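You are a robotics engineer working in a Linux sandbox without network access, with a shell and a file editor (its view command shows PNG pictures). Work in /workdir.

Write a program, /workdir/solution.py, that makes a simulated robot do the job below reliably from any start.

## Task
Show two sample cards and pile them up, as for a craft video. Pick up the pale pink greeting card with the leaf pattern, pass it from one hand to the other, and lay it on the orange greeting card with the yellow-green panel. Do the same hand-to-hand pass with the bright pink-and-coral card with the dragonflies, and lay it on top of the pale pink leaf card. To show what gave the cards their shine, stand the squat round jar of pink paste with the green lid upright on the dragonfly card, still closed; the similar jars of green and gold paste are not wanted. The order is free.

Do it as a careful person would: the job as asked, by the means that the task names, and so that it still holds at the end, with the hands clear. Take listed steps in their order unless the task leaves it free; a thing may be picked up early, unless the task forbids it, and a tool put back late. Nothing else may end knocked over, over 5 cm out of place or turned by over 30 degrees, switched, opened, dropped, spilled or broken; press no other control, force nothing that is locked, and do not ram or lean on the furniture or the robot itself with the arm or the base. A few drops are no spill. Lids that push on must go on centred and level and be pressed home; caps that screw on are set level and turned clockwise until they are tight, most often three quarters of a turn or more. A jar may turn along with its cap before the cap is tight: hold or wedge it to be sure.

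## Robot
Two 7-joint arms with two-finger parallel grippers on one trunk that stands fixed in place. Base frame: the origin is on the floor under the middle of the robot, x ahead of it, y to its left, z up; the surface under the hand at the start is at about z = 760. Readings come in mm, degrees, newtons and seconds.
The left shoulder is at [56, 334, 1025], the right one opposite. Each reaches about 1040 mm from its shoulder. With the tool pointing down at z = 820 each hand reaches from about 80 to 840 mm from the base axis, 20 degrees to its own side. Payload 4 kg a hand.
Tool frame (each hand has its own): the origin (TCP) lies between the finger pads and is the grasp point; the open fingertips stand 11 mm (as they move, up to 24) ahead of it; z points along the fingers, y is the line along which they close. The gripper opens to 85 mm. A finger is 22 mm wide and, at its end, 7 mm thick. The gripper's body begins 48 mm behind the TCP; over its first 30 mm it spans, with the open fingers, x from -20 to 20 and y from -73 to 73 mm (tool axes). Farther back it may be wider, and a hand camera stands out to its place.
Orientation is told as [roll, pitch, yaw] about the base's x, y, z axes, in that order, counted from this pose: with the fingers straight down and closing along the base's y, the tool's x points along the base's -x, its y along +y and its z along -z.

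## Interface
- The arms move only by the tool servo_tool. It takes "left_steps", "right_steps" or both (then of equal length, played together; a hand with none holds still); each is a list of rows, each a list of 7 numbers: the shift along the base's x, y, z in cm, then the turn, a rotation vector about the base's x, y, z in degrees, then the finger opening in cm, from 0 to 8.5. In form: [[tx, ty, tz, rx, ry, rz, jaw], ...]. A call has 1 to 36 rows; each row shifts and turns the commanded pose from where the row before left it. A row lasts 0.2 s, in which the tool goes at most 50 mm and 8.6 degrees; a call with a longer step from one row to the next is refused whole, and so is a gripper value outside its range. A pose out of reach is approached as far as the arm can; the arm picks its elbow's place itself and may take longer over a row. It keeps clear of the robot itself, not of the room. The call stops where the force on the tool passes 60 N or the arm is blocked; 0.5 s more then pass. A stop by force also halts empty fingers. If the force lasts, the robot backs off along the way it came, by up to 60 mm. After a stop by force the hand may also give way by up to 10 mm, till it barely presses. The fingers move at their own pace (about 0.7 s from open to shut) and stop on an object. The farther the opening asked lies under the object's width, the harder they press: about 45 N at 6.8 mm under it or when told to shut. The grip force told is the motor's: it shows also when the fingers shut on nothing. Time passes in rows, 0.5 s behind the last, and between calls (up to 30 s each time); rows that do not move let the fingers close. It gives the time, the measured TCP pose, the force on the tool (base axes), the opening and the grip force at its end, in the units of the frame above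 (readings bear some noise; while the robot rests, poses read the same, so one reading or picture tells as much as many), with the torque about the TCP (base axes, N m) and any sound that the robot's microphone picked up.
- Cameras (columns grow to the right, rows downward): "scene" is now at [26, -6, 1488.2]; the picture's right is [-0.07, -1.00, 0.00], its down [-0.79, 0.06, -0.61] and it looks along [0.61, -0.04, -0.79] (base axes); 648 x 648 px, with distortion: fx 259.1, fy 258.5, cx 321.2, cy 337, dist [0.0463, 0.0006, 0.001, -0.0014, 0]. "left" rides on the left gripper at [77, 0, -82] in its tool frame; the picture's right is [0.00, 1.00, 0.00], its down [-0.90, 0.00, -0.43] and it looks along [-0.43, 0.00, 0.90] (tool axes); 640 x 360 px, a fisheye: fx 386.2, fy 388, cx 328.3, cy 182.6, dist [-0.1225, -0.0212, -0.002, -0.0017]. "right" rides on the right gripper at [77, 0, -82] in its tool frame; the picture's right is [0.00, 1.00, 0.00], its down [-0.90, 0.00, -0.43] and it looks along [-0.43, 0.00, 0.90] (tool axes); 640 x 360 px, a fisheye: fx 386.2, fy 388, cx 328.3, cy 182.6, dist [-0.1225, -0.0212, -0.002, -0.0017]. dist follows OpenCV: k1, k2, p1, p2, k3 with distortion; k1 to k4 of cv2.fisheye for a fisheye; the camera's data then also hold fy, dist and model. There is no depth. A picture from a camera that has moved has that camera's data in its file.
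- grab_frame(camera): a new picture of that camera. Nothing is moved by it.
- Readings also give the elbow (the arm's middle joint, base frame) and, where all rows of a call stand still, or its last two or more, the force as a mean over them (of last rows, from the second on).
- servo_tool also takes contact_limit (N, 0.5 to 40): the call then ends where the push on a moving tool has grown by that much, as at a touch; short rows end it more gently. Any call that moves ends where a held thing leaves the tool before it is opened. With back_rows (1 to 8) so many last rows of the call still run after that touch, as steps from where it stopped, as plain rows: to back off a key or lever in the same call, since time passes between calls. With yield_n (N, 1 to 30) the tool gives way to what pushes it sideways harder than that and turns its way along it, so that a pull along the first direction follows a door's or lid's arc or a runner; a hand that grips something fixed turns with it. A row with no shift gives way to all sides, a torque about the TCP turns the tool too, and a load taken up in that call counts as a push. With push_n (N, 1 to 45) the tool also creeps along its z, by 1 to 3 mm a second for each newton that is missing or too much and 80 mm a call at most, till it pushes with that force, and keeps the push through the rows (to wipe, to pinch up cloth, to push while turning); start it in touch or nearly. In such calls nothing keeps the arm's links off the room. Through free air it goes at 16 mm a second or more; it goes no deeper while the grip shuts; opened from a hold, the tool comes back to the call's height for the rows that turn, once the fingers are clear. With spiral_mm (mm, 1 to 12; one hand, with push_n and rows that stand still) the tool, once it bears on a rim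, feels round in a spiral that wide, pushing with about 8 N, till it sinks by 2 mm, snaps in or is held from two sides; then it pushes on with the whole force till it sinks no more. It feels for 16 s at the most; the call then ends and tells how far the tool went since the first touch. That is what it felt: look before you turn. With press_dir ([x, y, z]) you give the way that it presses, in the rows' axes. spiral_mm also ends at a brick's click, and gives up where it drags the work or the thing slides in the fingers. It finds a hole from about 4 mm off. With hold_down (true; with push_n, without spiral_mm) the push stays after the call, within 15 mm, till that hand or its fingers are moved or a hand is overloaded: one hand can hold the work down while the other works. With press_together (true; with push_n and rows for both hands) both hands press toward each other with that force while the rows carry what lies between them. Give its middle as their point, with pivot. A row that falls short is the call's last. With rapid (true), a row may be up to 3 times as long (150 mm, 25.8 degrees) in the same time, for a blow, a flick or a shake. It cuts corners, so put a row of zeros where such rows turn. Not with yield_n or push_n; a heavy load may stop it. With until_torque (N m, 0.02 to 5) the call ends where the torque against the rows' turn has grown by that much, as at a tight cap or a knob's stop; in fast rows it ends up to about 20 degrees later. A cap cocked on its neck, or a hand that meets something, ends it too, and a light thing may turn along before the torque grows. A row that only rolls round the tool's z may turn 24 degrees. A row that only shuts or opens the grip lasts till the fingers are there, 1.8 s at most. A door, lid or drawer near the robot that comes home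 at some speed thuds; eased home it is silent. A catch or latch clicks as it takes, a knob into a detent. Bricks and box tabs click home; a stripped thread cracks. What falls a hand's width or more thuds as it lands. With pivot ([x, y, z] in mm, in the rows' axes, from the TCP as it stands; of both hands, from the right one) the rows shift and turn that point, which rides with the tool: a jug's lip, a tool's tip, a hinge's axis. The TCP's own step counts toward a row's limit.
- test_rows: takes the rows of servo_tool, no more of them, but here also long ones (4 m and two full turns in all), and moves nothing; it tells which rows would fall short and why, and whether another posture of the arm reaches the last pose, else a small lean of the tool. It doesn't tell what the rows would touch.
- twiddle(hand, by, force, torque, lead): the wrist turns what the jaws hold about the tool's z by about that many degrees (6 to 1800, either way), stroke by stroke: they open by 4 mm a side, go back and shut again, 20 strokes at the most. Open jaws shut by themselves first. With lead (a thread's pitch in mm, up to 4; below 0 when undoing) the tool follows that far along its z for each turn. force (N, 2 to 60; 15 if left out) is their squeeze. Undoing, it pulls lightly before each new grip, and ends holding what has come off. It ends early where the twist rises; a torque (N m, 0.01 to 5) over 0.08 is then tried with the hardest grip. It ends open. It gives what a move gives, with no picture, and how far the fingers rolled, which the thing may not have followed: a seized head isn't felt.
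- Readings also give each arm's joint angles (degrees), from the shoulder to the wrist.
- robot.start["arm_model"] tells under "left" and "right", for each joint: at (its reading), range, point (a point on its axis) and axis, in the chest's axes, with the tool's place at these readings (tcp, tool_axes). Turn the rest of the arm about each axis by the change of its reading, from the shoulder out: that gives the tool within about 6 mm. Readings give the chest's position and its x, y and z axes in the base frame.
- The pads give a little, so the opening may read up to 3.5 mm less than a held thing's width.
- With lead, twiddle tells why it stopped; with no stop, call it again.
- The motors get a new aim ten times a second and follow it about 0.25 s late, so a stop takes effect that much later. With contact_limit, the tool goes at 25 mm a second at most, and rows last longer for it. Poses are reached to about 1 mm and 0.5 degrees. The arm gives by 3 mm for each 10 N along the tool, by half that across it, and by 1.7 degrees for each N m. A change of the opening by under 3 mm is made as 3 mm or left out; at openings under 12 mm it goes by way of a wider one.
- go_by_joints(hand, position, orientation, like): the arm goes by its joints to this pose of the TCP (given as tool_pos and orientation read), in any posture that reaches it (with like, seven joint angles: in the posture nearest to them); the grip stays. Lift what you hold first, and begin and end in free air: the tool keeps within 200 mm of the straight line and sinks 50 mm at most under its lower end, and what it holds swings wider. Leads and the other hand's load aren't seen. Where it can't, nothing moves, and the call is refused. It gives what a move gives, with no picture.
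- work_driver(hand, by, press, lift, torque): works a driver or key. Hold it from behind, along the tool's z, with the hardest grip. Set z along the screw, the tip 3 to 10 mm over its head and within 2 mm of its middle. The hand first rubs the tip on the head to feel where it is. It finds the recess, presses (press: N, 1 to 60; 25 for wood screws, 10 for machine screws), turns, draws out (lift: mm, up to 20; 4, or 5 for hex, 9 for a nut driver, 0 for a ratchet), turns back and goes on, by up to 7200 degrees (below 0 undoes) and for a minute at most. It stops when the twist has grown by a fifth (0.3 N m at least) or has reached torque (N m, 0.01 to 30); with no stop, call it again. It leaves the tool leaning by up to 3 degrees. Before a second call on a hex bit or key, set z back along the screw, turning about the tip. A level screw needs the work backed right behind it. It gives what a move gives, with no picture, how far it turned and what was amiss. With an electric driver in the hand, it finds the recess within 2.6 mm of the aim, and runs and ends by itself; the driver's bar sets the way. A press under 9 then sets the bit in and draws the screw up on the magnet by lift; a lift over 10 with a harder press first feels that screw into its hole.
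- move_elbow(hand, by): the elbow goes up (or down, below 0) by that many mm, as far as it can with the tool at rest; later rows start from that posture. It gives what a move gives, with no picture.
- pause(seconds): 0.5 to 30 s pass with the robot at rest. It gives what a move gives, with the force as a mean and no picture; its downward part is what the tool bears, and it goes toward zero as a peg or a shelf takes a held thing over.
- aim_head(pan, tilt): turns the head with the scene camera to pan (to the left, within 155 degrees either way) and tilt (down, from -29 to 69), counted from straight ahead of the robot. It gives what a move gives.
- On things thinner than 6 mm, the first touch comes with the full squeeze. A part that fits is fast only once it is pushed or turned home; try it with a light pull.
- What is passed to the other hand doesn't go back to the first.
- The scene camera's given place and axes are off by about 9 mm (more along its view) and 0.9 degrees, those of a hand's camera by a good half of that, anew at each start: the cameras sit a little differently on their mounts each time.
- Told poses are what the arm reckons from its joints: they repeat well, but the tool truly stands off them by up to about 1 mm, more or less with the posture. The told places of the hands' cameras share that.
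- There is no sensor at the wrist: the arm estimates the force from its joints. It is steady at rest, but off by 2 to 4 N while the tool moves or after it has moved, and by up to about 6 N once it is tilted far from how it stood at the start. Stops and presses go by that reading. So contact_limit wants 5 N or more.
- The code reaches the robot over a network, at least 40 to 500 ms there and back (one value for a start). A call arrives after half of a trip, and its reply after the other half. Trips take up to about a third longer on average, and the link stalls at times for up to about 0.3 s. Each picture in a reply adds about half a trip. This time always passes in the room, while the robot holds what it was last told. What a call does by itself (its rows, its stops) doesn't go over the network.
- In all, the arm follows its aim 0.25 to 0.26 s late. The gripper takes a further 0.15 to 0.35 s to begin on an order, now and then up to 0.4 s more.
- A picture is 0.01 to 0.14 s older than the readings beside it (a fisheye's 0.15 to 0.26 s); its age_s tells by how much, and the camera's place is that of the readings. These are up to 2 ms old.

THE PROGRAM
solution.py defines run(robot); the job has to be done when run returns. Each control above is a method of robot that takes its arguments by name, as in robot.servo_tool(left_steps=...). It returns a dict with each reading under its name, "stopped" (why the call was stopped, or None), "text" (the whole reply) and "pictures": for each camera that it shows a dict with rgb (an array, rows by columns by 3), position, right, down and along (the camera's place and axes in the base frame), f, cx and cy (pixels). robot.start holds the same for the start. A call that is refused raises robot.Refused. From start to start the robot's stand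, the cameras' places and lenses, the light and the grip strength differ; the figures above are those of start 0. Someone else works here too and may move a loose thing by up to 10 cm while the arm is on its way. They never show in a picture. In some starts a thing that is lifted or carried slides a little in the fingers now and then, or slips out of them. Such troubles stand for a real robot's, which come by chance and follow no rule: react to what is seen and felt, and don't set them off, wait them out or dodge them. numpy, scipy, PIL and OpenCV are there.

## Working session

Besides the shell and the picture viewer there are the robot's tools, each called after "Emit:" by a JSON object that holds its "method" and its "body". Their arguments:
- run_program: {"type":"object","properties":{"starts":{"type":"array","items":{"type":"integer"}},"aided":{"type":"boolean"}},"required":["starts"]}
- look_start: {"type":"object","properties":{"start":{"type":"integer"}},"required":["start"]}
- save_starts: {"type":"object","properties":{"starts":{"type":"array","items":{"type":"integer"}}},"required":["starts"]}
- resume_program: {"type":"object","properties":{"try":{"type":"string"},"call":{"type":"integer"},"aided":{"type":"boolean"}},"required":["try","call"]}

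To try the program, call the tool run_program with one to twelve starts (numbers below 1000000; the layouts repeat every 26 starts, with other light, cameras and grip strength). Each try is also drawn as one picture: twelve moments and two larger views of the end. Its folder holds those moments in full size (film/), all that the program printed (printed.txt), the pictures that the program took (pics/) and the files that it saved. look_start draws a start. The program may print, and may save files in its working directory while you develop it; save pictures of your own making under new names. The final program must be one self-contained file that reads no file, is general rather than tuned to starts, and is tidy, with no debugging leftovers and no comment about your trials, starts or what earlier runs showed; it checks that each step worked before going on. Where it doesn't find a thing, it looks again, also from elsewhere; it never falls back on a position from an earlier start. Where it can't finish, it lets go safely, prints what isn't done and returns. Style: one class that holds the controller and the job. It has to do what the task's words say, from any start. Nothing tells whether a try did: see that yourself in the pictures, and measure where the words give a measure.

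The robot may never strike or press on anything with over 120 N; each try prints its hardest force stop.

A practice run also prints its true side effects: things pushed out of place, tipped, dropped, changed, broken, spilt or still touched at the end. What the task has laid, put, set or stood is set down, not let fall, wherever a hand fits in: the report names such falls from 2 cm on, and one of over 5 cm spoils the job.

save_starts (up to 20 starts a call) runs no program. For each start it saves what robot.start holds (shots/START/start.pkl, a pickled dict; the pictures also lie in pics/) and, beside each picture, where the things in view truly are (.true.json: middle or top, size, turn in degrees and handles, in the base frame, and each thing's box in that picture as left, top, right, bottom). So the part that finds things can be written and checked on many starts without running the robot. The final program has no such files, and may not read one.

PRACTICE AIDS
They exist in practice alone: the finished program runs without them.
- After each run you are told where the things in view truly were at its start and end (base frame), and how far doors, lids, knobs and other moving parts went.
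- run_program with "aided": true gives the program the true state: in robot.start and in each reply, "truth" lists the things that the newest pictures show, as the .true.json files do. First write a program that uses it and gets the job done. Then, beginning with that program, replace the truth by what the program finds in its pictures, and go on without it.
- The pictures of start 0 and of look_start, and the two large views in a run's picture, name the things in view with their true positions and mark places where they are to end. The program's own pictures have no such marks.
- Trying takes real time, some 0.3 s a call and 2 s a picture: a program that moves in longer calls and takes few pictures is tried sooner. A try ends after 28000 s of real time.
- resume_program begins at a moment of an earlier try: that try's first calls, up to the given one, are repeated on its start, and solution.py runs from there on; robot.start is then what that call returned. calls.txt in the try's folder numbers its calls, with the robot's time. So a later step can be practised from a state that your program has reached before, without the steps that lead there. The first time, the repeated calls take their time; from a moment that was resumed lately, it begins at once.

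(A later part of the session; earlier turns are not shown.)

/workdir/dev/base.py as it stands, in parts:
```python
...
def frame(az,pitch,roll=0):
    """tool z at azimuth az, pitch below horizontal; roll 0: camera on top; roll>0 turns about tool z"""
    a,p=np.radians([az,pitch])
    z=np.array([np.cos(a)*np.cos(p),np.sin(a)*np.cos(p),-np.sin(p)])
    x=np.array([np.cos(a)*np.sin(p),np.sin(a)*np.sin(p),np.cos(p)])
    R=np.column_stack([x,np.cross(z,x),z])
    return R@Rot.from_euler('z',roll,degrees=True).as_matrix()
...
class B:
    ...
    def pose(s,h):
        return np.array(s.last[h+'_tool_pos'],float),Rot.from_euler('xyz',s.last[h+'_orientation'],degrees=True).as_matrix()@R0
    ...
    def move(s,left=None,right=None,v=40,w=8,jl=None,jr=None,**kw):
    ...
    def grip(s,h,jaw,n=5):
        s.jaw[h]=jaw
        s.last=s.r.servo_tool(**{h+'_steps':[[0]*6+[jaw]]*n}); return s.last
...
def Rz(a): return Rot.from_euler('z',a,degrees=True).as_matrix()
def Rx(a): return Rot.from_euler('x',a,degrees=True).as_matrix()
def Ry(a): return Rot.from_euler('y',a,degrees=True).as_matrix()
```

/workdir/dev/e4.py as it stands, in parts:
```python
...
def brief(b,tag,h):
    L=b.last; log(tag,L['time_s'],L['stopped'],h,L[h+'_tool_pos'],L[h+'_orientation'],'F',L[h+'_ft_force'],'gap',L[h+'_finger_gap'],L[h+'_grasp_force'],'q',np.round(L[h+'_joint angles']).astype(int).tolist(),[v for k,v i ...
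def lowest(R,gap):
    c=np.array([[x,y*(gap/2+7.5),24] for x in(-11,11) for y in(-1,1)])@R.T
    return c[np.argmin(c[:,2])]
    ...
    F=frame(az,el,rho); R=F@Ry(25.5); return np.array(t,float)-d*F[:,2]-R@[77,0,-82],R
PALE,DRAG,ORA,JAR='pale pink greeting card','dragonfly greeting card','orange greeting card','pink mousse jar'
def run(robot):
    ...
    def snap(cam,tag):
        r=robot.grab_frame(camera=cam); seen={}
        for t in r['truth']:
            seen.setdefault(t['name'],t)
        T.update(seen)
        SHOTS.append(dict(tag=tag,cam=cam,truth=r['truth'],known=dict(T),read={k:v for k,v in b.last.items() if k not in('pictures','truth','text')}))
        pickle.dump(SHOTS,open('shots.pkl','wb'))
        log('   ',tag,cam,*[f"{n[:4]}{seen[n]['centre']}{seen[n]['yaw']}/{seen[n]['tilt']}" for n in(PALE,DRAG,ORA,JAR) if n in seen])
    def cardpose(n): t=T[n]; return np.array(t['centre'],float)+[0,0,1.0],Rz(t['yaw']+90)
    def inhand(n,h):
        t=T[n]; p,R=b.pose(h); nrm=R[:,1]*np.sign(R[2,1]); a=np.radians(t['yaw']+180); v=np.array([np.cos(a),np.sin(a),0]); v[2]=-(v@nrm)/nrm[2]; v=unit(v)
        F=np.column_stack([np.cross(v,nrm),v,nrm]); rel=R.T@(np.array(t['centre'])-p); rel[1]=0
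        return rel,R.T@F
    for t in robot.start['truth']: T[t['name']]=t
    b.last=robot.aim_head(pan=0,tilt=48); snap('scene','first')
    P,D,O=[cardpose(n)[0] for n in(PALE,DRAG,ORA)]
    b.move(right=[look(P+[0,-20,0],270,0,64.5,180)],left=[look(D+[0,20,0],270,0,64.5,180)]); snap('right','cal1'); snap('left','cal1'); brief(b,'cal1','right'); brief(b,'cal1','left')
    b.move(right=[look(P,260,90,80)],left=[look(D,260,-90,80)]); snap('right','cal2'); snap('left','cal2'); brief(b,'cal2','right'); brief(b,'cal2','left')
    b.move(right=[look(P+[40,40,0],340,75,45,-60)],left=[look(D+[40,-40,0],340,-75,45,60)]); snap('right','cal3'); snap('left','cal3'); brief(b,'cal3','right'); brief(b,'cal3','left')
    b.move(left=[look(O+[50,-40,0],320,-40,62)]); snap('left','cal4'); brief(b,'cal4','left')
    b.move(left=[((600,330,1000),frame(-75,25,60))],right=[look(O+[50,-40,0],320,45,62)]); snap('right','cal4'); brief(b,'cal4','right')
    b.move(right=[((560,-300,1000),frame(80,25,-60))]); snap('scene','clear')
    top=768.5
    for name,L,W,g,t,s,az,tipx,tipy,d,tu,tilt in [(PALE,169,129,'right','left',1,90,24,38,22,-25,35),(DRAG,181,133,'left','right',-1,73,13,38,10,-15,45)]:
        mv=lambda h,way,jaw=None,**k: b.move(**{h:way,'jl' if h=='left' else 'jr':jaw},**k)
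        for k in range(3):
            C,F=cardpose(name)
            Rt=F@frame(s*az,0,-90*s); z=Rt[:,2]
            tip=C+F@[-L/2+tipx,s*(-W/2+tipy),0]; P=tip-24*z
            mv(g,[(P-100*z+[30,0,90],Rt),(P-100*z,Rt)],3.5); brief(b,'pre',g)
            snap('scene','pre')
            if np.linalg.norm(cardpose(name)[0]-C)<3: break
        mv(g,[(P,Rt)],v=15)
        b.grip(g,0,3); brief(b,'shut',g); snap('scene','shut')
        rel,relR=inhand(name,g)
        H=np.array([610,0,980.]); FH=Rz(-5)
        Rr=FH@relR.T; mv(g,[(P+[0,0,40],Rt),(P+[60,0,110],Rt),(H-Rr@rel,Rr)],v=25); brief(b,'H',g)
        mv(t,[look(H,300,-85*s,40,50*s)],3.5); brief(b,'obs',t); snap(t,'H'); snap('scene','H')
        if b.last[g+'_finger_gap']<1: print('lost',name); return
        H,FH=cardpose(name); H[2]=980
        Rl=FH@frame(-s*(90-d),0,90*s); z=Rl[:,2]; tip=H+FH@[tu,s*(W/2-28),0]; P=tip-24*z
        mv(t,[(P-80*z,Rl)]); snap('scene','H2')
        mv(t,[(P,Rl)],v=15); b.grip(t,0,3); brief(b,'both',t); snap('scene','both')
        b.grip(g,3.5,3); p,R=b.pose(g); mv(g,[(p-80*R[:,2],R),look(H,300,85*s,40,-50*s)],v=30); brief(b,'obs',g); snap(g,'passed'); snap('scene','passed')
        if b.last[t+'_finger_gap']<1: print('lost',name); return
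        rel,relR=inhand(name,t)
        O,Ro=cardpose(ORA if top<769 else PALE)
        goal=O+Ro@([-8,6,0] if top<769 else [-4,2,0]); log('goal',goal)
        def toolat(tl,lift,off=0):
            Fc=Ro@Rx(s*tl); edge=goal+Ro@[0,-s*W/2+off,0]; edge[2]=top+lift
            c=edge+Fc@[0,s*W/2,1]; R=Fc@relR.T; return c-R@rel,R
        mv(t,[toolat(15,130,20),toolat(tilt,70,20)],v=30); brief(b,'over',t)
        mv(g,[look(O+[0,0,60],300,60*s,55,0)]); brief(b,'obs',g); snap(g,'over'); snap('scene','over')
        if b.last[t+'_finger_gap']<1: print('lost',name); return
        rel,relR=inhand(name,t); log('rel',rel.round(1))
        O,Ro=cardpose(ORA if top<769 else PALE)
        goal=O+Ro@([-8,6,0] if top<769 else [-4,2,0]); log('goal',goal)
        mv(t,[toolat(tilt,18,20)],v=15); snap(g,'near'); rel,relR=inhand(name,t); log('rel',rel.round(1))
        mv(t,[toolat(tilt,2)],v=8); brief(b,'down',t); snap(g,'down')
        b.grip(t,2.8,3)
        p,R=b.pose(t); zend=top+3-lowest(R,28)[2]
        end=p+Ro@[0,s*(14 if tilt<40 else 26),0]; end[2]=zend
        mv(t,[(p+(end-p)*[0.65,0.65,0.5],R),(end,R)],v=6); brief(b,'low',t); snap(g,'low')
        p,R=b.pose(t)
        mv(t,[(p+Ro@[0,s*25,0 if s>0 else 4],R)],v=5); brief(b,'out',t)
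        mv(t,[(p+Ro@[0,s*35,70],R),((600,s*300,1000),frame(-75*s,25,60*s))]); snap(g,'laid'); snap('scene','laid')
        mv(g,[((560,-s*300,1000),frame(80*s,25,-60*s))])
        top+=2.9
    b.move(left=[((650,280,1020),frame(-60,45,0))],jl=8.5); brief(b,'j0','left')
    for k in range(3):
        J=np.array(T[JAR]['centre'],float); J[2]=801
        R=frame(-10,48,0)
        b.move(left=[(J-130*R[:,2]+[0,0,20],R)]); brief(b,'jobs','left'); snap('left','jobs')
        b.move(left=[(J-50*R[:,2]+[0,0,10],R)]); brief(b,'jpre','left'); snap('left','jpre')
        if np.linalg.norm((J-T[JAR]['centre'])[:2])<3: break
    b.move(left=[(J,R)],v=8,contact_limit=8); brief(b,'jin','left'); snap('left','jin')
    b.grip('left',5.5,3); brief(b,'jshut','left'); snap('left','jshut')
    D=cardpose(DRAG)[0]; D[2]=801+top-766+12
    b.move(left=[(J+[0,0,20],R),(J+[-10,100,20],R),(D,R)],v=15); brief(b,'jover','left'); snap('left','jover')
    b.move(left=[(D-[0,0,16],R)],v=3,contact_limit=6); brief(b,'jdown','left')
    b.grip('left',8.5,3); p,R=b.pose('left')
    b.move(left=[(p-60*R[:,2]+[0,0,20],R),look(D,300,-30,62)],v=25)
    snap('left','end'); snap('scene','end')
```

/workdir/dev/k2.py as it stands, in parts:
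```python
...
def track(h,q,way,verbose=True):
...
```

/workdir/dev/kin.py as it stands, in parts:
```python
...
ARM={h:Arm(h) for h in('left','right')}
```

```bash
cd /workdir; cat > dev/k4.py <<'E'
import sys; sys.path.insert(0,'/workdir/dev')
from k2 import *
def look(t,d,az,el,rho=0):
    F=frame(az,el,rho); R=F@Ry(25.5); return np.array(t,float)-d*F[:,2]-R@[77,0,-82],R
def down(t,d,camaz,lean=0):
    R=frame(camaz,90-lean); a=R@[-0.4305,0,0.9026]; return np.array(t,float)-d*a-R@[77,0,-82],R
for h,s,C in (('right',1,np.array([450,-150,858])),('left',-1,np.array([533,182,848]))):
    O=np.array([777,112,768]) if s<0 else np.array([727,12,768]); H=np.array([610,0,980]); Ro=Rz(-21)
    way=[('c1',*down(C,270,180)),('c2',*down(C,270,90*s,25)),('c3',*down(C,270,0,10)),('c4',*down(C,280,-90*s,0)),
     ('c5',*look(C,300,60*s,45,-100*s)),('ready',(560,-s*280,1000),frame(85*s,20,-100*s)),
     ('pre',C+[-60,-s*150,0],frame(90*s,0,-90*s)),('H',H+[-60,-s*50,0],frame(90*s,0,-90*s)),('obsH',*look(H,300,70*s,35,-90*s)),
     ('obsO',*look(O+[0,0,50],320,55*s,45,-90*s)),('H',H+[-20,-s*60,0],frame(75*s,0,-90*s)),
     ('lay',O+Ro@[-15,-s*75,36],Ro@Rx(-s*45)@frame(s*(80 if s>0 else 68),0,-90*s)),('ready',(560,-s*280,1000),frame(85*s,20,-100*s))]
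    if s<0: way+=[('j0',(600,280,1000),frame(70,90)),('j1',(650,200,1000),frame(-10,70)),('j',(907,-9,800),frame(-10,48))]
    track(h,ARM[h].at,way)
E
python3 dev/k4.py
```

```text
right c1 True [ -2.  17. -38.  95.  11.  72. 141.] elbow [ 181. -341. 1428.] min margin 34
right c2 True [-15.  16. -23. 100. -21.  64.  93.] elbow [ 168. -366. 1430.] min margin 35
right c3 True [ 19.  13. -10.  96.   8.  62. -32.] elbow [ 153. -303. 1434.] min margin 41
right c4 True [  23.   15.    5.   92.   -2.   73. -108.] elbow [ 166. -290. 1430.] min margin 44
right c5 True [  -7.   25.   24.  106.  -44.   88. -141.] elbow [ 236. -359. 1406.] min margin 29
right ready True [ -19.   46.   14.   87.  -66.   98. -120.] elbow [ 345. -434. 1316.] min margin 19
right pre True [-32.  70.  11. 104. -54. 102. -89.] elbow [ 392. -547. 1166.] min margin 15
right H True [  -5.   56.   -2.   97.  -86.   90. -117.] elbow [ 407. -365. 1260.] min margin 15
right obsH True [  -3.   42.   11.   65.  -61.  101. -170.] elbow [ 341. -353. 1338.] min margin 5
right obsO False [   9.   51.   28.   66.  -71.   89. -175.] elbow [ 387. -282. 1286.] min margin 0
right H True [   3.   54.   10.  106. -104.   93. -112.] elbow [ 401. -318. 1272.] min margin 3
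right lay True [  25.   54.   24.   95. -102.   46. -134.] elbow [ 373. -190. 1269.] min margin 26
right ready True [ -13.   47.   24.   88.  -71.  104. -117.] elbow [ 361. -405. 1310.] min margin 13
left c1 True [-18.  35. -63.  84.  32.  80. 133.] elbow [ 285.  411. 1371.] min margin 29
left c2 True [-31.  34. -49.  85.   0.  67.  79.] elbow [ 251.  456. 1378.] min margin 37
left c3 True [  7.  23. -18.  86.  12.  63. -27.] elbow [ 221.  316. 1413.] min margin 52
left c4 True [  13.   25.    2.   79.   -1.   76. -102.] elbow [ 236.  293. 1405.] min margin 41
left c5 True [ -15.   35.   16.   89.  -45.   91. -147.] elbow [ 292.  396. 1369.] min margin 25
left ready True [ -24.   46.    5.   87.  -63.   94. -122.] elbow [ 333.  457. 1319.] min margin 23
left pre True [ -35.   74.    3.   85.  -56.  105. -106.] elbow [ 387.  567. 1141.] min margin 12
left H True [ -10.   57.  -10.   97.  -82.   85. -117.] elbow [ 405.  395. 1257.] min margin 13
left obsH True [  -7.   42.    4.   65.  -57.   99. -172.] elbow [ 337.  370. 1339.] min margin 3
left obsO False [  -0.   65.   47.   43.  -87.  108. -175.] elbow [ 442.  340. 1201.] min margin 0
left H True [  16.   57.   30.  106. -112.  108. -117.] elbow [ 403.  237. 1250.] min margin 1
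left lay True [   5.   80.   48.   37.  -97.   91. -139.] elbow [ 474.  304. 1093.] min margin 10
left ready True [  -2.   52.   45.   88.  -80.  117. -114.] elbow [ 395.  347. 1279.] min margin 0
left j0 True [ 32.  41.  54.  69. -32.  85. -52.] elbow [ 301.  189. 1340.] min margin 0
left j1 True [ 35.  31.  36.  82. -24.  54.  15.] elbow [ 245.  210. 1383.] min margin 33
left j True [ 34.  79.  39.  31. -34.  35.  -7.] elbow [ 408.  108. 1104.] min margin 29
```

```bash
cd /workdir; python3 - <<'E'
s=open('dev/e4.py').read()
a=s.index("    b.move(right=[look(P+[0,-20,0]"); z=s.index("    top=768.5")
s=s[:a]+'''    for k,(ca,lean) in enumerate([(180,0),(90,25),(0,12),(-90,0)]):
        b.move(right=[down(P+[0,-15,0],270,ca,lean)],left=[down(D+[0,15,0],270,-ca,lean)]); snap('right','cal%d'%k); snap('left','cal%d'%k); brief(b,'cal','right'); brief(b,'cal','left')
    b.move(right=[look(P+[30,30,0],320,75,35,-125)],left=[look(D+[30,-30,0],320,-75,35,125)]); snap('right','cal4'); snap('left','cal4'); brief(b,'cal','right'); brief(b,'cal','left')
    b.move(right=[ready(1)],left=[ready(-1)]); snap('scene','clear')
'''+s[z:]
s=s.replace("PALE,DRAG,ORA,JAR=",'''def down(t,d,camaz,lean=0):
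    R=frame(camaz,90-lean); a=R@[-0.4305,0,0.9026]; return np.array(t,float)-d*a-R@[77,0,-82],R
def ready(s): return (540,-s*280,990),frame(80*s,20,-105*s)
PALE,DRAG,ORA,JAR=''')
s=s.replace("[610,0,980.]","[620,0,950.]").replace("H[2]=980","H[2]=950").replace("P+[60,0,110]","P+[60,0,90]")
s=s.replace("look(H,300,-85*s,40,50*s)","look(H,300,-70*s,30,115*s)").replace("look(H,300,85*s,40,-50*s)","look(H,300,70*s,30,-115*s)")
s=s.replace("look(O+[0,0,60],300,60*s,55,0)","look(O+[0,0,50],330,55*s,45,-130*s)")
s=s.replace("((600,s*300,1000),frame(-75*s,25,60*s))","ready(-s)").replace("((560,-s*300,1000),frame(80*s,25,-60*s))","ready(s)")
s=s.replace("b.move(left=[((650,280,1020),frame(-60,45,0))],jl=8.5)","b.move(left=[((600,280,1000),frame(70,90)),((650,200,1000),frame(-10,70))],jl=8.5)")
s=s.replace("D-[0,0,16]","D-[0,0,22]").replace(",-15,45)]",",-15,35)]")
a=s.index("        b.grip(t,2.8,3)"); z=s.index("        p,R=b.pose(t)\n        mv(t,[(p+Ro@[0,s*25")
s=s[:a]+'''        b.grip(t,3.2,3)
        p,R=b.pose(t); E=goal+Ro@[0,-s*W/2,0]; E[2]=top
        K=R.T@(E+Ro@Rx(s*tilt)@[0,s*W,0]+[0,0,2]-p); K[1]=-16*np.sign(R[2,1]); way=[]
        for f in np.linspace(0,1.3,27):
            al=30-21*f; Q=Ro@Rx(s*(5 if s>0 else 12)*min(f,1))@Ro.T@R
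            q=E+Ro@Rx(s*al)@[0,s*W,0]-Q@K; low=(q+lowest(Q,32))[2]-top-3
            if low<0: way.append((q-[0,0,low],Q)); break
            if round(f*20)%3==0 and f>0: way.append((q,Q))
        mv(t,way,v=10); brief(b,'low',t); snap(g,'low')
'''+s[z:]
open('dev/e5.py','w').write(s)
E
cat dev/base.py dev/e5.py > solution.py
```

```text
(no output)
```

Emit:
{"method": "run_program", "body": {"starts": [5,6,7,8,9,10,11,12], "aided": true}}

```text
start 5: the program ran to its end; ended at 177 s after 103 calls; force stops 0; side effects: none; picture: runs/008_start5/film.png
truly, at the start (base frame, mm): pale pink greeting card middle [450.0, -100.0, 857.0], turned -90.0 degrees; orange greeting card middle [727.0, 62.0, 767.0], turned -111.0 degrees; dragonfly greeting card middle [483.0, 132.0, 847.0], turned -90.0 degrees; pink mousse jar middle [857.0, -59.0, 784.0], turned -88.0 degrees; dragonfly greeting card front middle [483.0, 132.0, 849.0], turned to -0.0 degrees (shut 0.0, open 178.0); pale pink greeting card front middle [450.0, -100.0, 859.0], turned to -0.0 degrees (shut 0.0, open 178.0); yellow blending tool middle [610.0, -205.0, 796.0], turned -90.0 degrees; gift box middle [480.0, -100.0, 808.0], turned -90.0 degrees; wooden stamp middle [585.0, -305.0, 772.0], turned -82.0 degrees; wooden card rack middle [480.0, 150.0, 803.0], turned -90.0 degrees; wooden stamp middle [650.0, -290.0, 772.0], turned -96.0 degrees; pink blending tool middle [680.0, -205.0, 796.0], turned -90.0 degrees; coral dye pad lid middle [656.0, -94.0, 778.0], turned -66.0 degrees; coral dye ink pad middle [656.0, -94.0, 773.0], turned -66.0 degrees; pink dye pad lid middle [639.0, -57.0, 778.0], turned -66.0 degrees; pink dye ink pad middle [639.0, -57.0, 773.0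], turned -66.0 degrees
truly, at the end (base frame, mm): orange greeting card middle [727.0, 62.0, 767.0], turned -111.0 degrees; dragonfly greeting card middle [722.0, 81.0, 772.0], turned -111.0 degrees; pink mousse jar middle [722.0, 82.0, 792.0], turned -88.0 degrees; pink mousse lid middle [722.0, 82.0, 808.0], turned -88.0 degrees; wooden stamp middle [585.0, -305.0, 772.0], turned -82.0 degrees; yellow blending tool middle [610.0, -205.0, 796.0], turned -90.0 degrees; orange card flap middle [685.0, 75.0, 768.0], turned to -0.0 degrees (shut 0.0, open 178.0); wooden card rack middle [480.0, 150.0, 803.0], turned -90.0 degrees; dragonfly greeting card front middle [722.0, 81.0, 773.0], turned to -0.0 degrees (shut 0.0, open 178.0); pale pink greeting card front middle [721.0, 67.0, 771.0], turned to -0.0 degrees (shut 0.0, open 178.0); wooden stamp middle [650.0, -290.0, 772.0], turned -96.0 degrees; glass craft mat middle [745.0, 147.0, 763.0], turned -90.0 degrees; pink blending tool middle [680.0, -205.0, 796.0], turned -90.0 degrees; gift box middle [480.0, -100.0, 809.0], turned -90.0 degrees; pink dye pad lid middle [639.0, -57.0, 778.0], turned -66.0 degrees; pink dye ink pad middle [639.0, -57.0, 773.0], turned -66.0 degrees
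truly, parts that move: dragonfly greeting card front turns from 0 (shut) to 178 (open) degrees: -0 at the start, -0 to -0 on the way, -0 at the end; pale pink greeting card front turns from 0 (shut) to 178 (open) degrees: -0 at the start, -0 to -0 on the way, -0 at the end; orange card flap turns from 0 (shut) to 178 (open) degrees: -0 at the start, -0 to -0 on the way, -0 at the end; leaf folder flap turns from 0 (shut) to 178 (open) degrees: -0 at the start, -0 to -0 on the way, -0 at the end; flower folder flap turns from 0 (shut) to 178 (open) degrees: -0 at the start, -0 to -0 on the way, -0 at the end; punch lever turns from 0 (shut) to 15 (open) degrees: -0 at the start, -0 to -0 on the way, -0 at the end

start 6: the program ran to its end; ended at 142 s after 103 calls; force stops 0; side effects: none; picture: runs/008_start6/film.png
truly, at the start (base frame, mm): pale pink greeting card middle [500.0, -50.0, 857.0], turned -90.0 degrees; orange greeting card middle [777.0, 112.0, 767.0], turned -111.0 degrees; dragonfly greeting card middle [533.0, 182.0, 847.0], turned -90.0 degrees; pink mousse jar middle [907.0, -9.0, 784.0], turned -88.0 degrees; pale pink greeting card front middle [500.0, -50.0, 859.0], turned to -0.0 degrees (shut 0.0, open 178.0); dragonfly greeting card front middle [533.0, 182.0, 849.0], turned to -0.0 degrees (shut 0.0, open 178.0); gift box middle [530.0, -50.0, 808.0], turned -90.0 degrees; yellow blending tool middle [660.0, -155.0, 796.0], turned -90.0 degrees; wooden card rack middle [530.0, 200.0, 803.0], turned -90.0 degrees; wooden stamp middle [635.0, -255.0, 772.0], turned -82.0 degrees; pink blending tool middle [730.0, -155.0, 796.0], turned -90.0 degrees; wooden stamp middle [700.0, -240.0, 772.0], turned -96.0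 degrees; coral dye pad lid middle [706.0, -44.0, 778.0], turned -66.0 degrees; coral dye ink pad middle [706.0, -44.0, 773.0], turned -66.0 degrees; pink dye pad lid middle [689.0, -7.0, 778.0], turned -66.0 degrees; pink dye ink pad middle [689.0, -7.0, 773.0], turned -66.0 degrees
truly, at the end (base frame, mm): orange greeting card middle [777.0, 112.0, 767.0], turned -111.0 degrees; dragonfly greeting card middle [774.0, 138.0, 772.0], turned -112.0 degrees; pink mousse jar middle [773.0, 138.0, 792.0], turned -88.0 degrees; pink mousse lid middle [773.0, 138.0, 808.0], turned -88.0 degrees; orange card flap middle [735.0, 125.0, 768.0], turned to -0.0 degrees (shut 0.0, open 178.0); wooden card rack middle [530.0, 200.0, 803.0], turned -90.0 degrees; dragonfly greeting card front middle [774.0, 138.0, 773.0], turned to -0.0 degrees (shut 0.0, open 178.0); wooden stamp middle [635.0, -255.0, 772.0], turned -82.0 degrees; pale pink greeting card front middle [771.0, 117.0, 771.0], turned to -0.0 degrees (shut 0.0, open 178.0); glass craft mat middle [795.0, 197.0, 763.0], turned -90.0 degrees; yellow blending tool middle [660.0, -155.0, 796.0], turned -90.0 degrees; wooden stamp middle [700.0, -240.0, 772.0], turned -96.0 degrees; pink dye pad lid middle [689.0, -7.0, 778.0], turned -66.0 degrees; pink dye ink pad middle [689.0, -7.0, 773.0], turned -66.0 degrees; cream card panel middle [695.0, -385.0, 760.0], turned -87.0 degrees; gift box middle [530.0, -50.0, 809.0], turned -90.0 degrees
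truly, parts that move: pale pink greeting card front turns from 0 (shut) to 178 (open) degrees: -0 at the start, -0 to -0 on the way, -0 at the end; dragonfly greeting card front turns from 0 (shut) to 178 (open) degrees: -0 at the start, -0 to -0 on the way, -0 at the end; orange card flap turns from 0 (shut) to 178 (open) degrees: -0 at the start, -0 to -0 on the way, -0 at the end; leaf folder flap turns from 0 (shut) to 178 (open) degrees: -0 at the start, -0 to -0 on the way, -0 at the end; flower folder flap turns from 0 (shut) to 178 (open) degrees: -0 at the start, -0 to -0 on the way, -0 at the end; punch lever turns from 0 (shut) to 15 (open) degrees: -0 at the start, -0 to -0 on the way, -0 at the end

start 7: the program ran to its end; ended at 124 s after 103 calls; force stops 0; side effects: none; picture: runs/008_start7/film.png
truly, at the start (base frame, mm): pale pink greeting card middle [450.0, -150.0, 857.0], turned -90.0 degrees; orange greeting card middle [727.0, 12.0, 767.0], turned -111.0 degrees; dragonfly greeting card middle [483.0, 82.0, 847.0], turned -90.0 degrees; pink mousse jar middle [857.0, -109.0, 784.0], turned -88.0 degrees; dragonfly greeting card front middle [483.0, 82.0, 849.0], turned to -0.0 degrees (shut 0.0, open 178.0); pale pink greeting card front middle [450.0, -150.0, 859.0], turned to -0.0 degrees (shut 0.0, open 178.0); wooden card rack middle [480.0, 100.0, 803.0], turned -90.0 degrees; gift box middle [480.0, -150.0, 808.0], turned -90.0 degrees; yellow blending tool middle [610.0, -255.0, 796.0], turned -90.0 degrees; wooden stamp middle [585.0, -355.0, 772.0], turned -82.0 degrees; wooden stamp middle [650.0, -340.0, 772.0], turned -96.0 degrees; pink blending tool middle [680.0, -255.0, 796.0], turned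 -90.0 degrees; coral dye pad lid middle [656.0, -144.0, 778.0], turned -66.0 degrees; orange card flap middle [685.0, 25.0, 768.0], turned to -0.0 degrees (shut 0.0, open 178.0); leaf folder flap middle [707.0, 339.0, 769.0], turned to -0.0 degrees (shut 0.0, open 178.0); coral dye ink pad middle [656.0, -144.0, 773.0], turned -66.0 degrees
truly, at the end (base frame, mm): orange greeting card middle [727.0, 12.0, 767.0], turned -111.0 degrees; dragonfly greeting card middle [720.0, 27.0, 772.0], turned -111.0 degrees; pink mousse jar middle [721.0, 27.0, 792.0], turned -88.0 degrees; pink mousse lid middle [721.0, 27.0, 808.0], turned -88.0 degrees; yellow blending tool middle [610.0, -255.0, 796.0], turned -90.0 degrees; orange card flap middle [685.0, 24.0, 768.0], turned to -0.0 degrees (shut 0.0, open 178.0); wooden card rack middle [480.0, 100.0, 803.0], turned -90.0 degrees; wooden stamp middle [585.0, -355.0, 772.0], turned -82.0 degrees; dragonfly greeting card front middle [720.0, 27.0, 773.0], turned to -0.0 degrees (shut 0.0, open 178.0); gift box middle [480.0, -150.0, 809.0], turned -90.0 degrees; pale pink greeting card front middle [721.0, 16.0, 771.0], turned to -0.0 degrees (shut 0.0, open 178.0); pink blending tool middle [680.0, -255.0, 796.0], turned -90.0 degrees; glass craft mat middle [745.0, 97.0, 763.0], turned -90.0 degrees; wooden stamp middle [650.0, -340.0, 772.0], turned -96.0 degrees; coral dye pad lid middle [656.0, -144.0, 778.0], turned -66.0 degrees; pink dye pad lid middle [639.0, -107.0, 778.0], turned -66.0 degrees
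truly, parts that move: dragonfly greeting card front turns from 0 (shut) to 178 (open) degrees: -0 at the start, -0 to -0 on the way, -0 at the end; pale pink greeting card front turns from 0 (shut) to 178 (open) degrees: -0 at the start, -0 to -0 on the way, -0 at the end; orange card flap turns from 0 (shut) to 178 (open) degrees: -0 at the start, -0 to -0 on the way, -0 at the end; leaf folder flap turns from 0 (shut) to 178 (open) degrees: -0 at the start, -0 to -0 on the way, -0 at the end; flower folder flap turns from 0 (shut) to 178 (open) degrees: -0 at the start, -0 to -0 on the way, -0 at the end

start 8: the program ran to its end; ended at 140 s after 103 calls; force stops 0; side effects: none; picture: runs/008_start8/film.png
truly, at the start (base frame, mm): pale pink greeting card middle [450.0, -100.0, 857.0], turned -90.0 degrees; orange greeting card middle [727.0, 62.0, 767.0], turned -111.0 degrees; dragonfly greeting card middle [483.0, 132.0, 847.0], turned -90.0 degrees; pink mousse jar middle [857.0, -59.0, 784.0], turned -88.0 degrees; pale pink greeting card front middle [450.0, -100.0, 859.0], turned to -0.0 degrees (shut 0.0, open 178.0); dragonfly greeting card front middle [483.0, 132.0, 849.0], turned to -0.0 degrees (shut 0.0, open 178.0); yellow blending tool middle [610.0, -205.0, 796.0], turned -90.0 degrees; gift box middle [480.0, -100.0, 808.0], turned -90.0 degrees; wooden stamp middle [585.0, -305.0, 772.0], turned -82.0 degrees; pink blending tool middle [680.0, -205.0, 796.0], turned -90.0 degrees; wooden card rack middle [480.0, 150.0, 803.0], turned -90.0 degrees; wooden stamp middle [650.0, -290.0, 772.0], turned -96.0 degrees; coral dye pad lid middle [656.0, -94.0, 778.0], turned -66.0 degrees; coral dye ink pad middle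 [656.0, -94.0, 773.0], turned -66.0 degrees; pink dye pad lid middle [639.0, -57.0, 778.0], turned -66.0 degrees; pink dye ink pad middle [639.0, -57.0, 773.0], turned -66.0 degrees
truly, at the end (base frame, mm): orange greeting card middle [727.0, 62.0, 767.0], turned -111.0 degrees; dragonfly greeting card middle [722.0, 82.0, 772.0], turned -110.0 degrees; pink mousse jar middle [721.0, 82.0, 792.0], turned -88.0 degrees; pink mousse lid middle [721.0, 82.0, 808.0], turned -88.0 degrees; wooden stamp middle [585.0, -305.0, 772.0], turned -82.0 degrees; yellow blending tool middle [610.0, -205.0, 796.0], turned -90.0 degrees; orange card flap middle [685.0, 75.0, 768.0], turned to -0.0 degrees (shut 0.0, open 178.0); wooden card rack middle [480.0, 150.0, 803.0], turned -90.0 degrees; dragonfly greeting card front middle [722.0, 82.0, 773.0], turned to -0.0 degrees (shut 0.0, open 178.0); pale pink greeting card front middle [721.0, 66.0, 771.0], turned to -0.0 degrees (shut 0.0, open 178.0); wooden stamp middle [650.0, -290.0, 772.0], turned -96.0 degrees; glass craft mat middle [745.0, 147.0, 763.0], turned -90.0 degrees; pink blending tool middle [680.0, -205.0, 796.0], turned -90.0 degrees; gift box middle [480.0, -100.0, 809.0], turned -90.0 degrees; pink dye pad lid middle [639.0, -57.0, 778.0], turned -66.0 degrees; pink dye ink pad middle [639.0, -57.0, 773.0], turned -66.0 degrees
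truly, parts that move: pale pink greeting card front turns from 0 (shut) to 178 (open) degrees: -0 at the start, -0 to -0 on the way, -0 at the end; dragonfly greeting card front turns from 0 (shut) to 178 (open) degrees: -0 at the start, -0 to -0 on the way, -0 at the end; orange card flap turns from 0 (shut) to 178 (open) degrees: -0 at the start, -0 to -0 on the way, -0 at the end; leaf folder flap turns from 0 (shut) to 178 (open) degrees: -0 at the start, -0 to -0 on the way, -0 at the end; flower folder flap turns from 0 (shut) to 178 (open) degrees: -0 at the start, -0 to -0 on the way, -0 at the end; punch lever turns from 0 (shut) to 15 (open) degrees: -0 at the start, -0 to -0 on the way, -0 at the end

start 9: the program ran to its end; ended at 146 s after 103 calls; force stops 0; side effects: none; picture: runs/008_start9/film.png
truly, at the start (base frame, mm): pale pink greeting card middle [500.0, -50.0, 857.0], turned -90.0 degrees; orange greeting card middle [777.0, 112.0, 767.0], turned -111.0 degrees; dragonfly greeting card middle [533.0, 182.0, 847.0], turned -90.0 degrees; pink mousse jar middle [907.0, -9.0, 784.0], turned -88.0 degrees; dragonfly greeting card front middle [533.0, 182.0, 849.0], turned to -0.0 degrees (shut 0.0, open 178.0); pale pink greeting card front middle [500.0, -50.0, 859.0], turned to -0.0 degrees (shut 0.0, open 178.0); wooden card rack middle [530.0, 200.0, 803.0], turned -90.0 degrees; gift box middle [530.0, -50.0, 808.0], turned -90.0 degrees; yellow blending tool middle [660.0, -155.0, 796.0], turned -90.0 degrees; orange card flap middle [735.0, 125.0, 768.0], turned to -0.0 degrees (shut 0.0, open 178.0); wooden stamp middle [635.0, -255.0, 772.0], turned -82.0 degrees; pink dye pad lid middle [689.0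, -7.0, 778.0], turned -66.0 degrees; coral dye pad lid middle [706.0, -44.0, 778.0], turned -66.0 degrees; pink blending tool middle [730.0, -155.0, 796.0], turned -90.0 degrees; pink dye ink pad middle [689.0, -7.0, 773.0], turned -66.0 degrees; glass craft mat middle [795.0, 197.0, 763.0], turned -90.0 degrees
truly, at the end (base frame, mm): orange greeting card middle [777.0, 112.0, 767.0], turned -111.0 degrees; dragonfly greeting card middle [772.0, 134.0, 772.0], turned -112.0 degrees; pink mousse jar middle [772.0, 135.0, 792.0], turned -88.0 degrees; pink mousse lid middle [772.0, 135.0, 808.0], turned -88.0 degrees; orange card flap middle [735.0, 125.0, 768.0], turned to -0.0 degrees (shut 0.0, open 178.0); wooden card rack middle [530.0, 200.0, 803.0], turned -90.0 degrees; dragonfly greeting card front middle [772.0, 134.0, 773.0], turned to -0.0 degrees (shut 0.0, open 178.0); wooden stamp middle [635.0, -255.0, 772.0], turned -82.0 degrees; pale pink greeting card front middle [771.0, 116.0, 771.0], turned to -0.0 degrees (shut 0.0, open 178.0); glass craft mat middle [795.0, 197.0, 763.0], turned -90.0 degrees; yellow blending tool middle [660.0, -155.0, 796.0], turned -90.0 degrees; wooden stamp middle [700.0, -240.0, 772.0], turned -96.0 degrees; pink dye pad lid middle [689.0, -7.0, 778.0], turned -66.0 degrees; pink dye ink pad middle [689.0, -7.0, 773.0], turned -66.0 degrees; cream card panel middle [695.0, -385.0, 760.0], turned -87.0 degrees; gift box middle [530.0, -50.0, 809.0], turned -90.0 degrees
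truly, parts that move: dragonfly greeting card front turns from 0 (shut) to 178 (open) degrees: -0 at the start, -0 to -0 on the way, -0 at the end; pale pink greeting card front turns from 0 (shut) to 178 (open) degrees: -0 at the start, -0 to -0 on the way, -0 at the end; orange card flap turns from 0 (shut) to 178 (open) degrees: -0 at the start, -0 to -0 on the way, -0 at the end; leaf folder flap turns from 0 (shut) to 178 (open) degrees: -0 at the start, -0 to -0 on the way, -0 at the end; flower folder flap turns from 0 (shut) to 178 (open) degrees: -0 at the start, -0 to -0 on the way, -0 at the end; punch lever turns from 0 (shut) to 15 (open) degrees: -0 at the start, -0 to -0 on the way, -0 at the end

start 10: the program ran to its end; ended at 117 s after 103 calls; force stops 0; side effects: card orange was pushed out of place; picture: runs/008_start10/film.png
truly, at the start (base frame, mm): pale pink greeting card middle [450.0, -150.0, 857.0], turned -90.0 degrees; orange greeting card middle [727.0, 12.0, 767.0], turned -111.0 degrees; dragonfly greeting card middle [483.0, 82.0, 847.0], turned -90.0 degrees; pink mousse jar middle [857.0, -109.0, 784.0], turned -88.0 degrees; pale pink greeting card front middle [450.0, -150.0, 859.0], turned to -0.0 degrees (shut 0.0, open 178.0); gift box middle [480.0, -150.0, 808.0], turned -90.0 degrees; yellow blending tool middle [610.0, -255.0, 796.0], turned -90.0 degrees; dragonfly greeting card front middle [483.0, 82.0, 849.0], turned to -0.0 degrees (shut 0.0, open 178.0); coral dye pad lid middle [656.0, -144.0, 778.0], turned -66.0 degrees; pink dye pad lid middle [639.0, -107.0, 778.0], turned -66.0 degrees; pink blending tool middle [680.0, -255.0, 796.0], turned -90.0 degrees; coral dye ink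 pad middle [656.0, -144.0, 773.0], turned -66.0 degrees; pink dye ink pad middle [639.0, -107.0, 773.0], turned -66.0 degrees; wooden stamp middle [585.0, -355.0, 772.0], turned -82.0 degrees; wooden card rack middle [480.0, 100.0, 803.0], turned -90.0 degrees; wooden stamp middle [650.0, -340.0, 772.0], turned -96.0 degrees
truly, at the end (base frame, mm): orange greeting card middle [613.0, 39.0, 767.0], turned -102.0 degrees; dragonfly greeting card middle [605.0, 67.0, 772.0], turned -96.0 degrees; pink mousse jar middle [725.0, 33.0, 784.0], turned -89.0 degrees; dragonfly greeting card front middle [605.0, 67.0, 774.0], turned to -0.0 degrees (shut 0.0, open 178.0); yellow blending tool middle [610.0, -255.0, 796.0], turned -90.0 degrees; pale pink greeting card front middle [606.0, 42.0, 771.0], turned to -0.0 degrees (shut 0.0, open 178.0); pink mousse lid middle [725.0, 33.0, 799.0], turned -89.0 degrees; orange card flap middle [569.0, 45.0, 768.0], turned to -0.0 degrees (shut 0.0, open 178.0); wooden stamp middle [585.0, -355.0, 772.0], turned -82.0 degrees; gift box middle [480.0, -150.0, 809.0], turned -90.0 degrees; pink blending tool middle [680.0, -255.0, 796.0], turned -90.0 degrees; wooden card rack middle [458.0, 104.0, 803.0], turned -96.0 degrees; glass craft mat middle [745.0, 97.0, 763.0], turned -90.0 degrees; wooden stamp middle [650.0, -340.0, 772.0], turned -96.0 degrees; coral dye pad lid middle [656.0, -144.0, 778.0], turned -66.0 degrees; pink dye pad lid middle [639.0, -107.0, 778.0], turned -66.0 degrees
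truly, parts that move: pale pink greeting card front turns from 0 (shut) to 178 (open) degrees: -0 at the start, -0 to -0 on the way, -0 at the end; dragonfly greeting card front turns from 0 (shut) to 178 (open) degrees: -0 at the start, -0 to -0 on the way, -0 at the end; orange card flap turns from 0 (shut) to 178 (open) degrees: -0 at the start, -0 to -0 on the way, -0 at the end; leaf folder flap turns from 0 (shut) to 178 (open) degrees: -0 at the start, -0 to -0 on the way, -0 at the end; flower folder flap turns from 0 (shut) to 178 (open) degrees: -0 at the start, -0 to -0 on the way, -0 at the end

start 11: the program ran to its end; ended at 127 s after 103 calls; force stops 0; side effects: none; picture: runs/008_start11/film.png
truly, at the start (base frame, mm): pale pink greeting card middle [450.0, -100.0, 857.0], turned -90.0 degrees; orange greeting card middle [727.0, 62.0, 767.0], turned -111.0 degrees; dragonfly greeting card middle [483.0, 132.0, 847.0], turned -90.0 degrees; pink mousse jar middle [857.0, -59.0, 784.0], turned -88.0 degrees; pale pink greeting card front middle [450.0, -100.0, 859.0], turned to -0.0 degrees (shut 0.0, open 178.0); gift box middle [480.0, -100.0, 808.0], turned -90.0 degrees; dragonfly greeting card front middle [483.0, 132.0, 849.0], turned to -0.0 degrees (shut 0.0, open 178.0); wooden card rack middle [480.0, 150.0, 803.0], turned -90.0 degrees; yellow blending tool middle [610.0, -205.0, 796.0], turned -90.0 degrees; pink dye pad lid middle [639.0, -57.0, 778.0], turned -66.0 degrees; coral dye pad lid middle [656.0, -94.0, 778.0], turned -66.0 degrees; pink dye ink pad middle [639.0, -57.0, 773.0], turned -66.0 degrees; coral dye ink pad middle [656.0, -94.0, 773.0], turned -66.0 degrees; wooden stamp middle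 [585.0, -305.0, 772.0], turned -82.0 degrees; pink blending tool middle [680.0, -205.0, 796.0], turned -90.0 degrees; wooden stamp middle [650.0, -290.0, 772.0], turned -96.0 degrees
truly, at the end (base frame, mm): orange greeting card middle [727.0, 62.0, 767.0], turned -111.0 degrees; dragonfly greeting card middle [723.0, 84.0, 772.0], turned -111.0 degrees; pink mousse jar middle [723.0, 83.0, 792.0], turned -88.0 degrees; pink mousse lid middle [723.0, 83.0, 808.0], turned -88.0 degrees; wooden stamp middle [585.0, -305.0, 772.0], turned -82.0 degrees; yellow blending tool middle [610.0, -205.0, 796.0], turned -90.0 degrees; orange card flap middle [685.0, 75.0, 768.0], turned to -0.0 degrees (shut 0.0, open 178.0); wooden card rack middle [480.0, 150.0, 803.0], turned -90.0 degrees; dragonfly greeting card front middle [723.0, 84.0, 773.0], turned to -0.0 degrees (shut 0.0, open 178.0); pale pink greeting card front middle [721.0, 67.0, 771.0], turned to -0.0 degrees (shut 0.0, open 178.0); wooden stamp middle [650.0, -290.0, 772.0], turned -96.0 degrees; glass craft mat middle [745.0, 147.0, 763.0], turned -90.0 degrees; pink blending tool middle [680.0, -205.0, 796.0], turned -90.0 degrees; gift box middle [480.0, -100.0, 809.0], turned -90.0 degrees; pink dye pad lid middle [639.0, -57.0, 778.0], turned -66.0 degrees; pink dye ink pad middle [639.0, -57.0, 773.0], turned -66.0 degrees
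truly, parts that move: pale pink greeting card front turns from 0 (shut) to 178 (open) degrees: -0 at the start, -0 to -0 on the way, -0 at the end; dragonfly greeting card front turns from 0 (shut) to 178 (open) degrees: -0 at the start, -0 to -0 on the way, -0 at the end; orange card flap turns from 0 (shut) to 178 (open) degrees: -0 at the start, -0 to -0 on the way, -0 at the end; leaf folder flap turns from 0 (shut) to 178 (open) degrees: -0 at the start, -0 to -0 on the way, -0 at the end; flower folder flap turns from 0 (shut) to 178 (open) degrees: -0 at the start, -0 to -0 on the way, -0 at the end; punch lever turns from 0 (shut) to 15 (open) degrees: -0 at the start, -0 to -0 on the way, -0 at the end

start 12: the program ran to its end; ended at 167 s after 103 calls; force stops 0; side effects: none; picture: runs/008_start12/film.png
truly, at the start (base frame, mm): pale pink greeting card middle [500.0, -50.0, 857.0], turned -90.0 degrees; orange greeting card middle [777.0, 112.0, 767.0], turned -111.0 degrees; dragonfly greeting card middle [533.0, 182.0, 847.0], turned -90.0 degrees; pink mousse jar middle [907.0, -9.0, 784.0], turned -88.0 degrees; dragonfly greeting card front middle [533.0, 182.0, 849.0], turned to -0.0 degrees (shut 0.0, open 178.0); pale pink greeting card front middle [500.0, -50.0, 859.0], turned to -0.0 degrees (shut 0.0, open 178.0); wooden card rack middle [530.0, 200.0, 803.0], turned -90.0 degrees; gift box middle [530.0, -50.0, 808.0], turned -90.0 degrees; yellow blending tool middle [660.0, -155.0, 796.0], turned -90.0 degrees; wooden stamp middle [635.0, -255.0, 772.0], turned -82.0 degrees; pink dye pad lid middle [689.0, -7.0, 778.0], turned -66.0 degrees; coral dye pad lid middle [706.0, -44.0, 778.0], turned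 -66.0 degrees; pink dye ink pad middle [689.0, -7.0, 773.0], turned -66.0 degrees; pink blending tool middle [730.0, -155.0, 796.0], turned -90.0 degrees; coral dye ink pad middle [706.0, -44.0, 773.0], turned -66.0 degrees; leaf folder flap middle [757.0, 439.0, 769.0], turned to -0.0 degrees (shut 0.0, open 178.0)
truly, at the end (base frame, mm): orange greeting card middle [777.0, 112.0, 767.0], turned -111.0 degrees; dragonfly greeting card middle [772.0, 134.0, 772.0], turned -110.0 degrees; pink mousse jar middle [772.0, 134.0, 792.0], turned -88.0 degrees; pink mousse lid middle [772.0, 134.0, 808.0], turned -88.0 degrees; orange card flap middle [735.0, 125.0, 768.0], turned to -0.0 degrees (shut 0.0, open 178.0); wooden card rack middle [530.0, 200.0, 803.0], turned -90.0 degrees; dragonfly greeting card front middle [772.0, 134.0, 773.0], turned to -0.0 degrees (shut 0.0, open 178.0); wooden stamp middle [635.0, -255.0, 772.0], turned -82.0 degrees; pale pink greeting card front middle [771.0, 116.0, 771.0], turned to -0.0 degrees (shut 0.0, open 178.0); glass craft mat middle [795.0, 197.0, 763.0], turned -90.0 degrees; yellow blending tool middle [660.0, -155.0, 796.0], turned -90.0 degrees; wooden stamp middle [700.0, -240.0, 772.0], turned -96.0 degrees; pink dye pad lid middle [689.0, -7.0, 778.0], turned -66.0 degrees; pink dye ink pad middle [689.0, -7.0, 773.0], turned -66.0 degrees; cream card panel middle [695.0, -385.0, 760.0], turned -87.0 degrees; pink blending tool middle [730.0, -155.0, 796.0], turned -90.0 degrees
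truly, parts that move: dragonfly greeting card front turns from 0 (shut) to 178 (open) degrees: -0 at the start, -0 to -0 on the way, -0 at the end; pale pink greeting card front turns from 0 (shut) to 178 (open) degrees: -0 at the start, -0 to -0 on the way, -0 at the end; leaf folder flap turns from 0 (shut) to 178 (open) degrees: -0 at the start, -0 to -0 on the way, -0 at the end; orange card flap turns from 0 (shut) to 178 (open) degrees: -0 at the start, -0 to -0 on the way, -0 at the end; flower folder flap turns from 0 (shut) to 178 (open) degrees: -0 at the start, -0 to -0 on the way, -0 at the end; punch lever turns from 0 (shut) to 15 (open) degrees: -0 at the start, -0 to -0 on the way, -0 at the end
```

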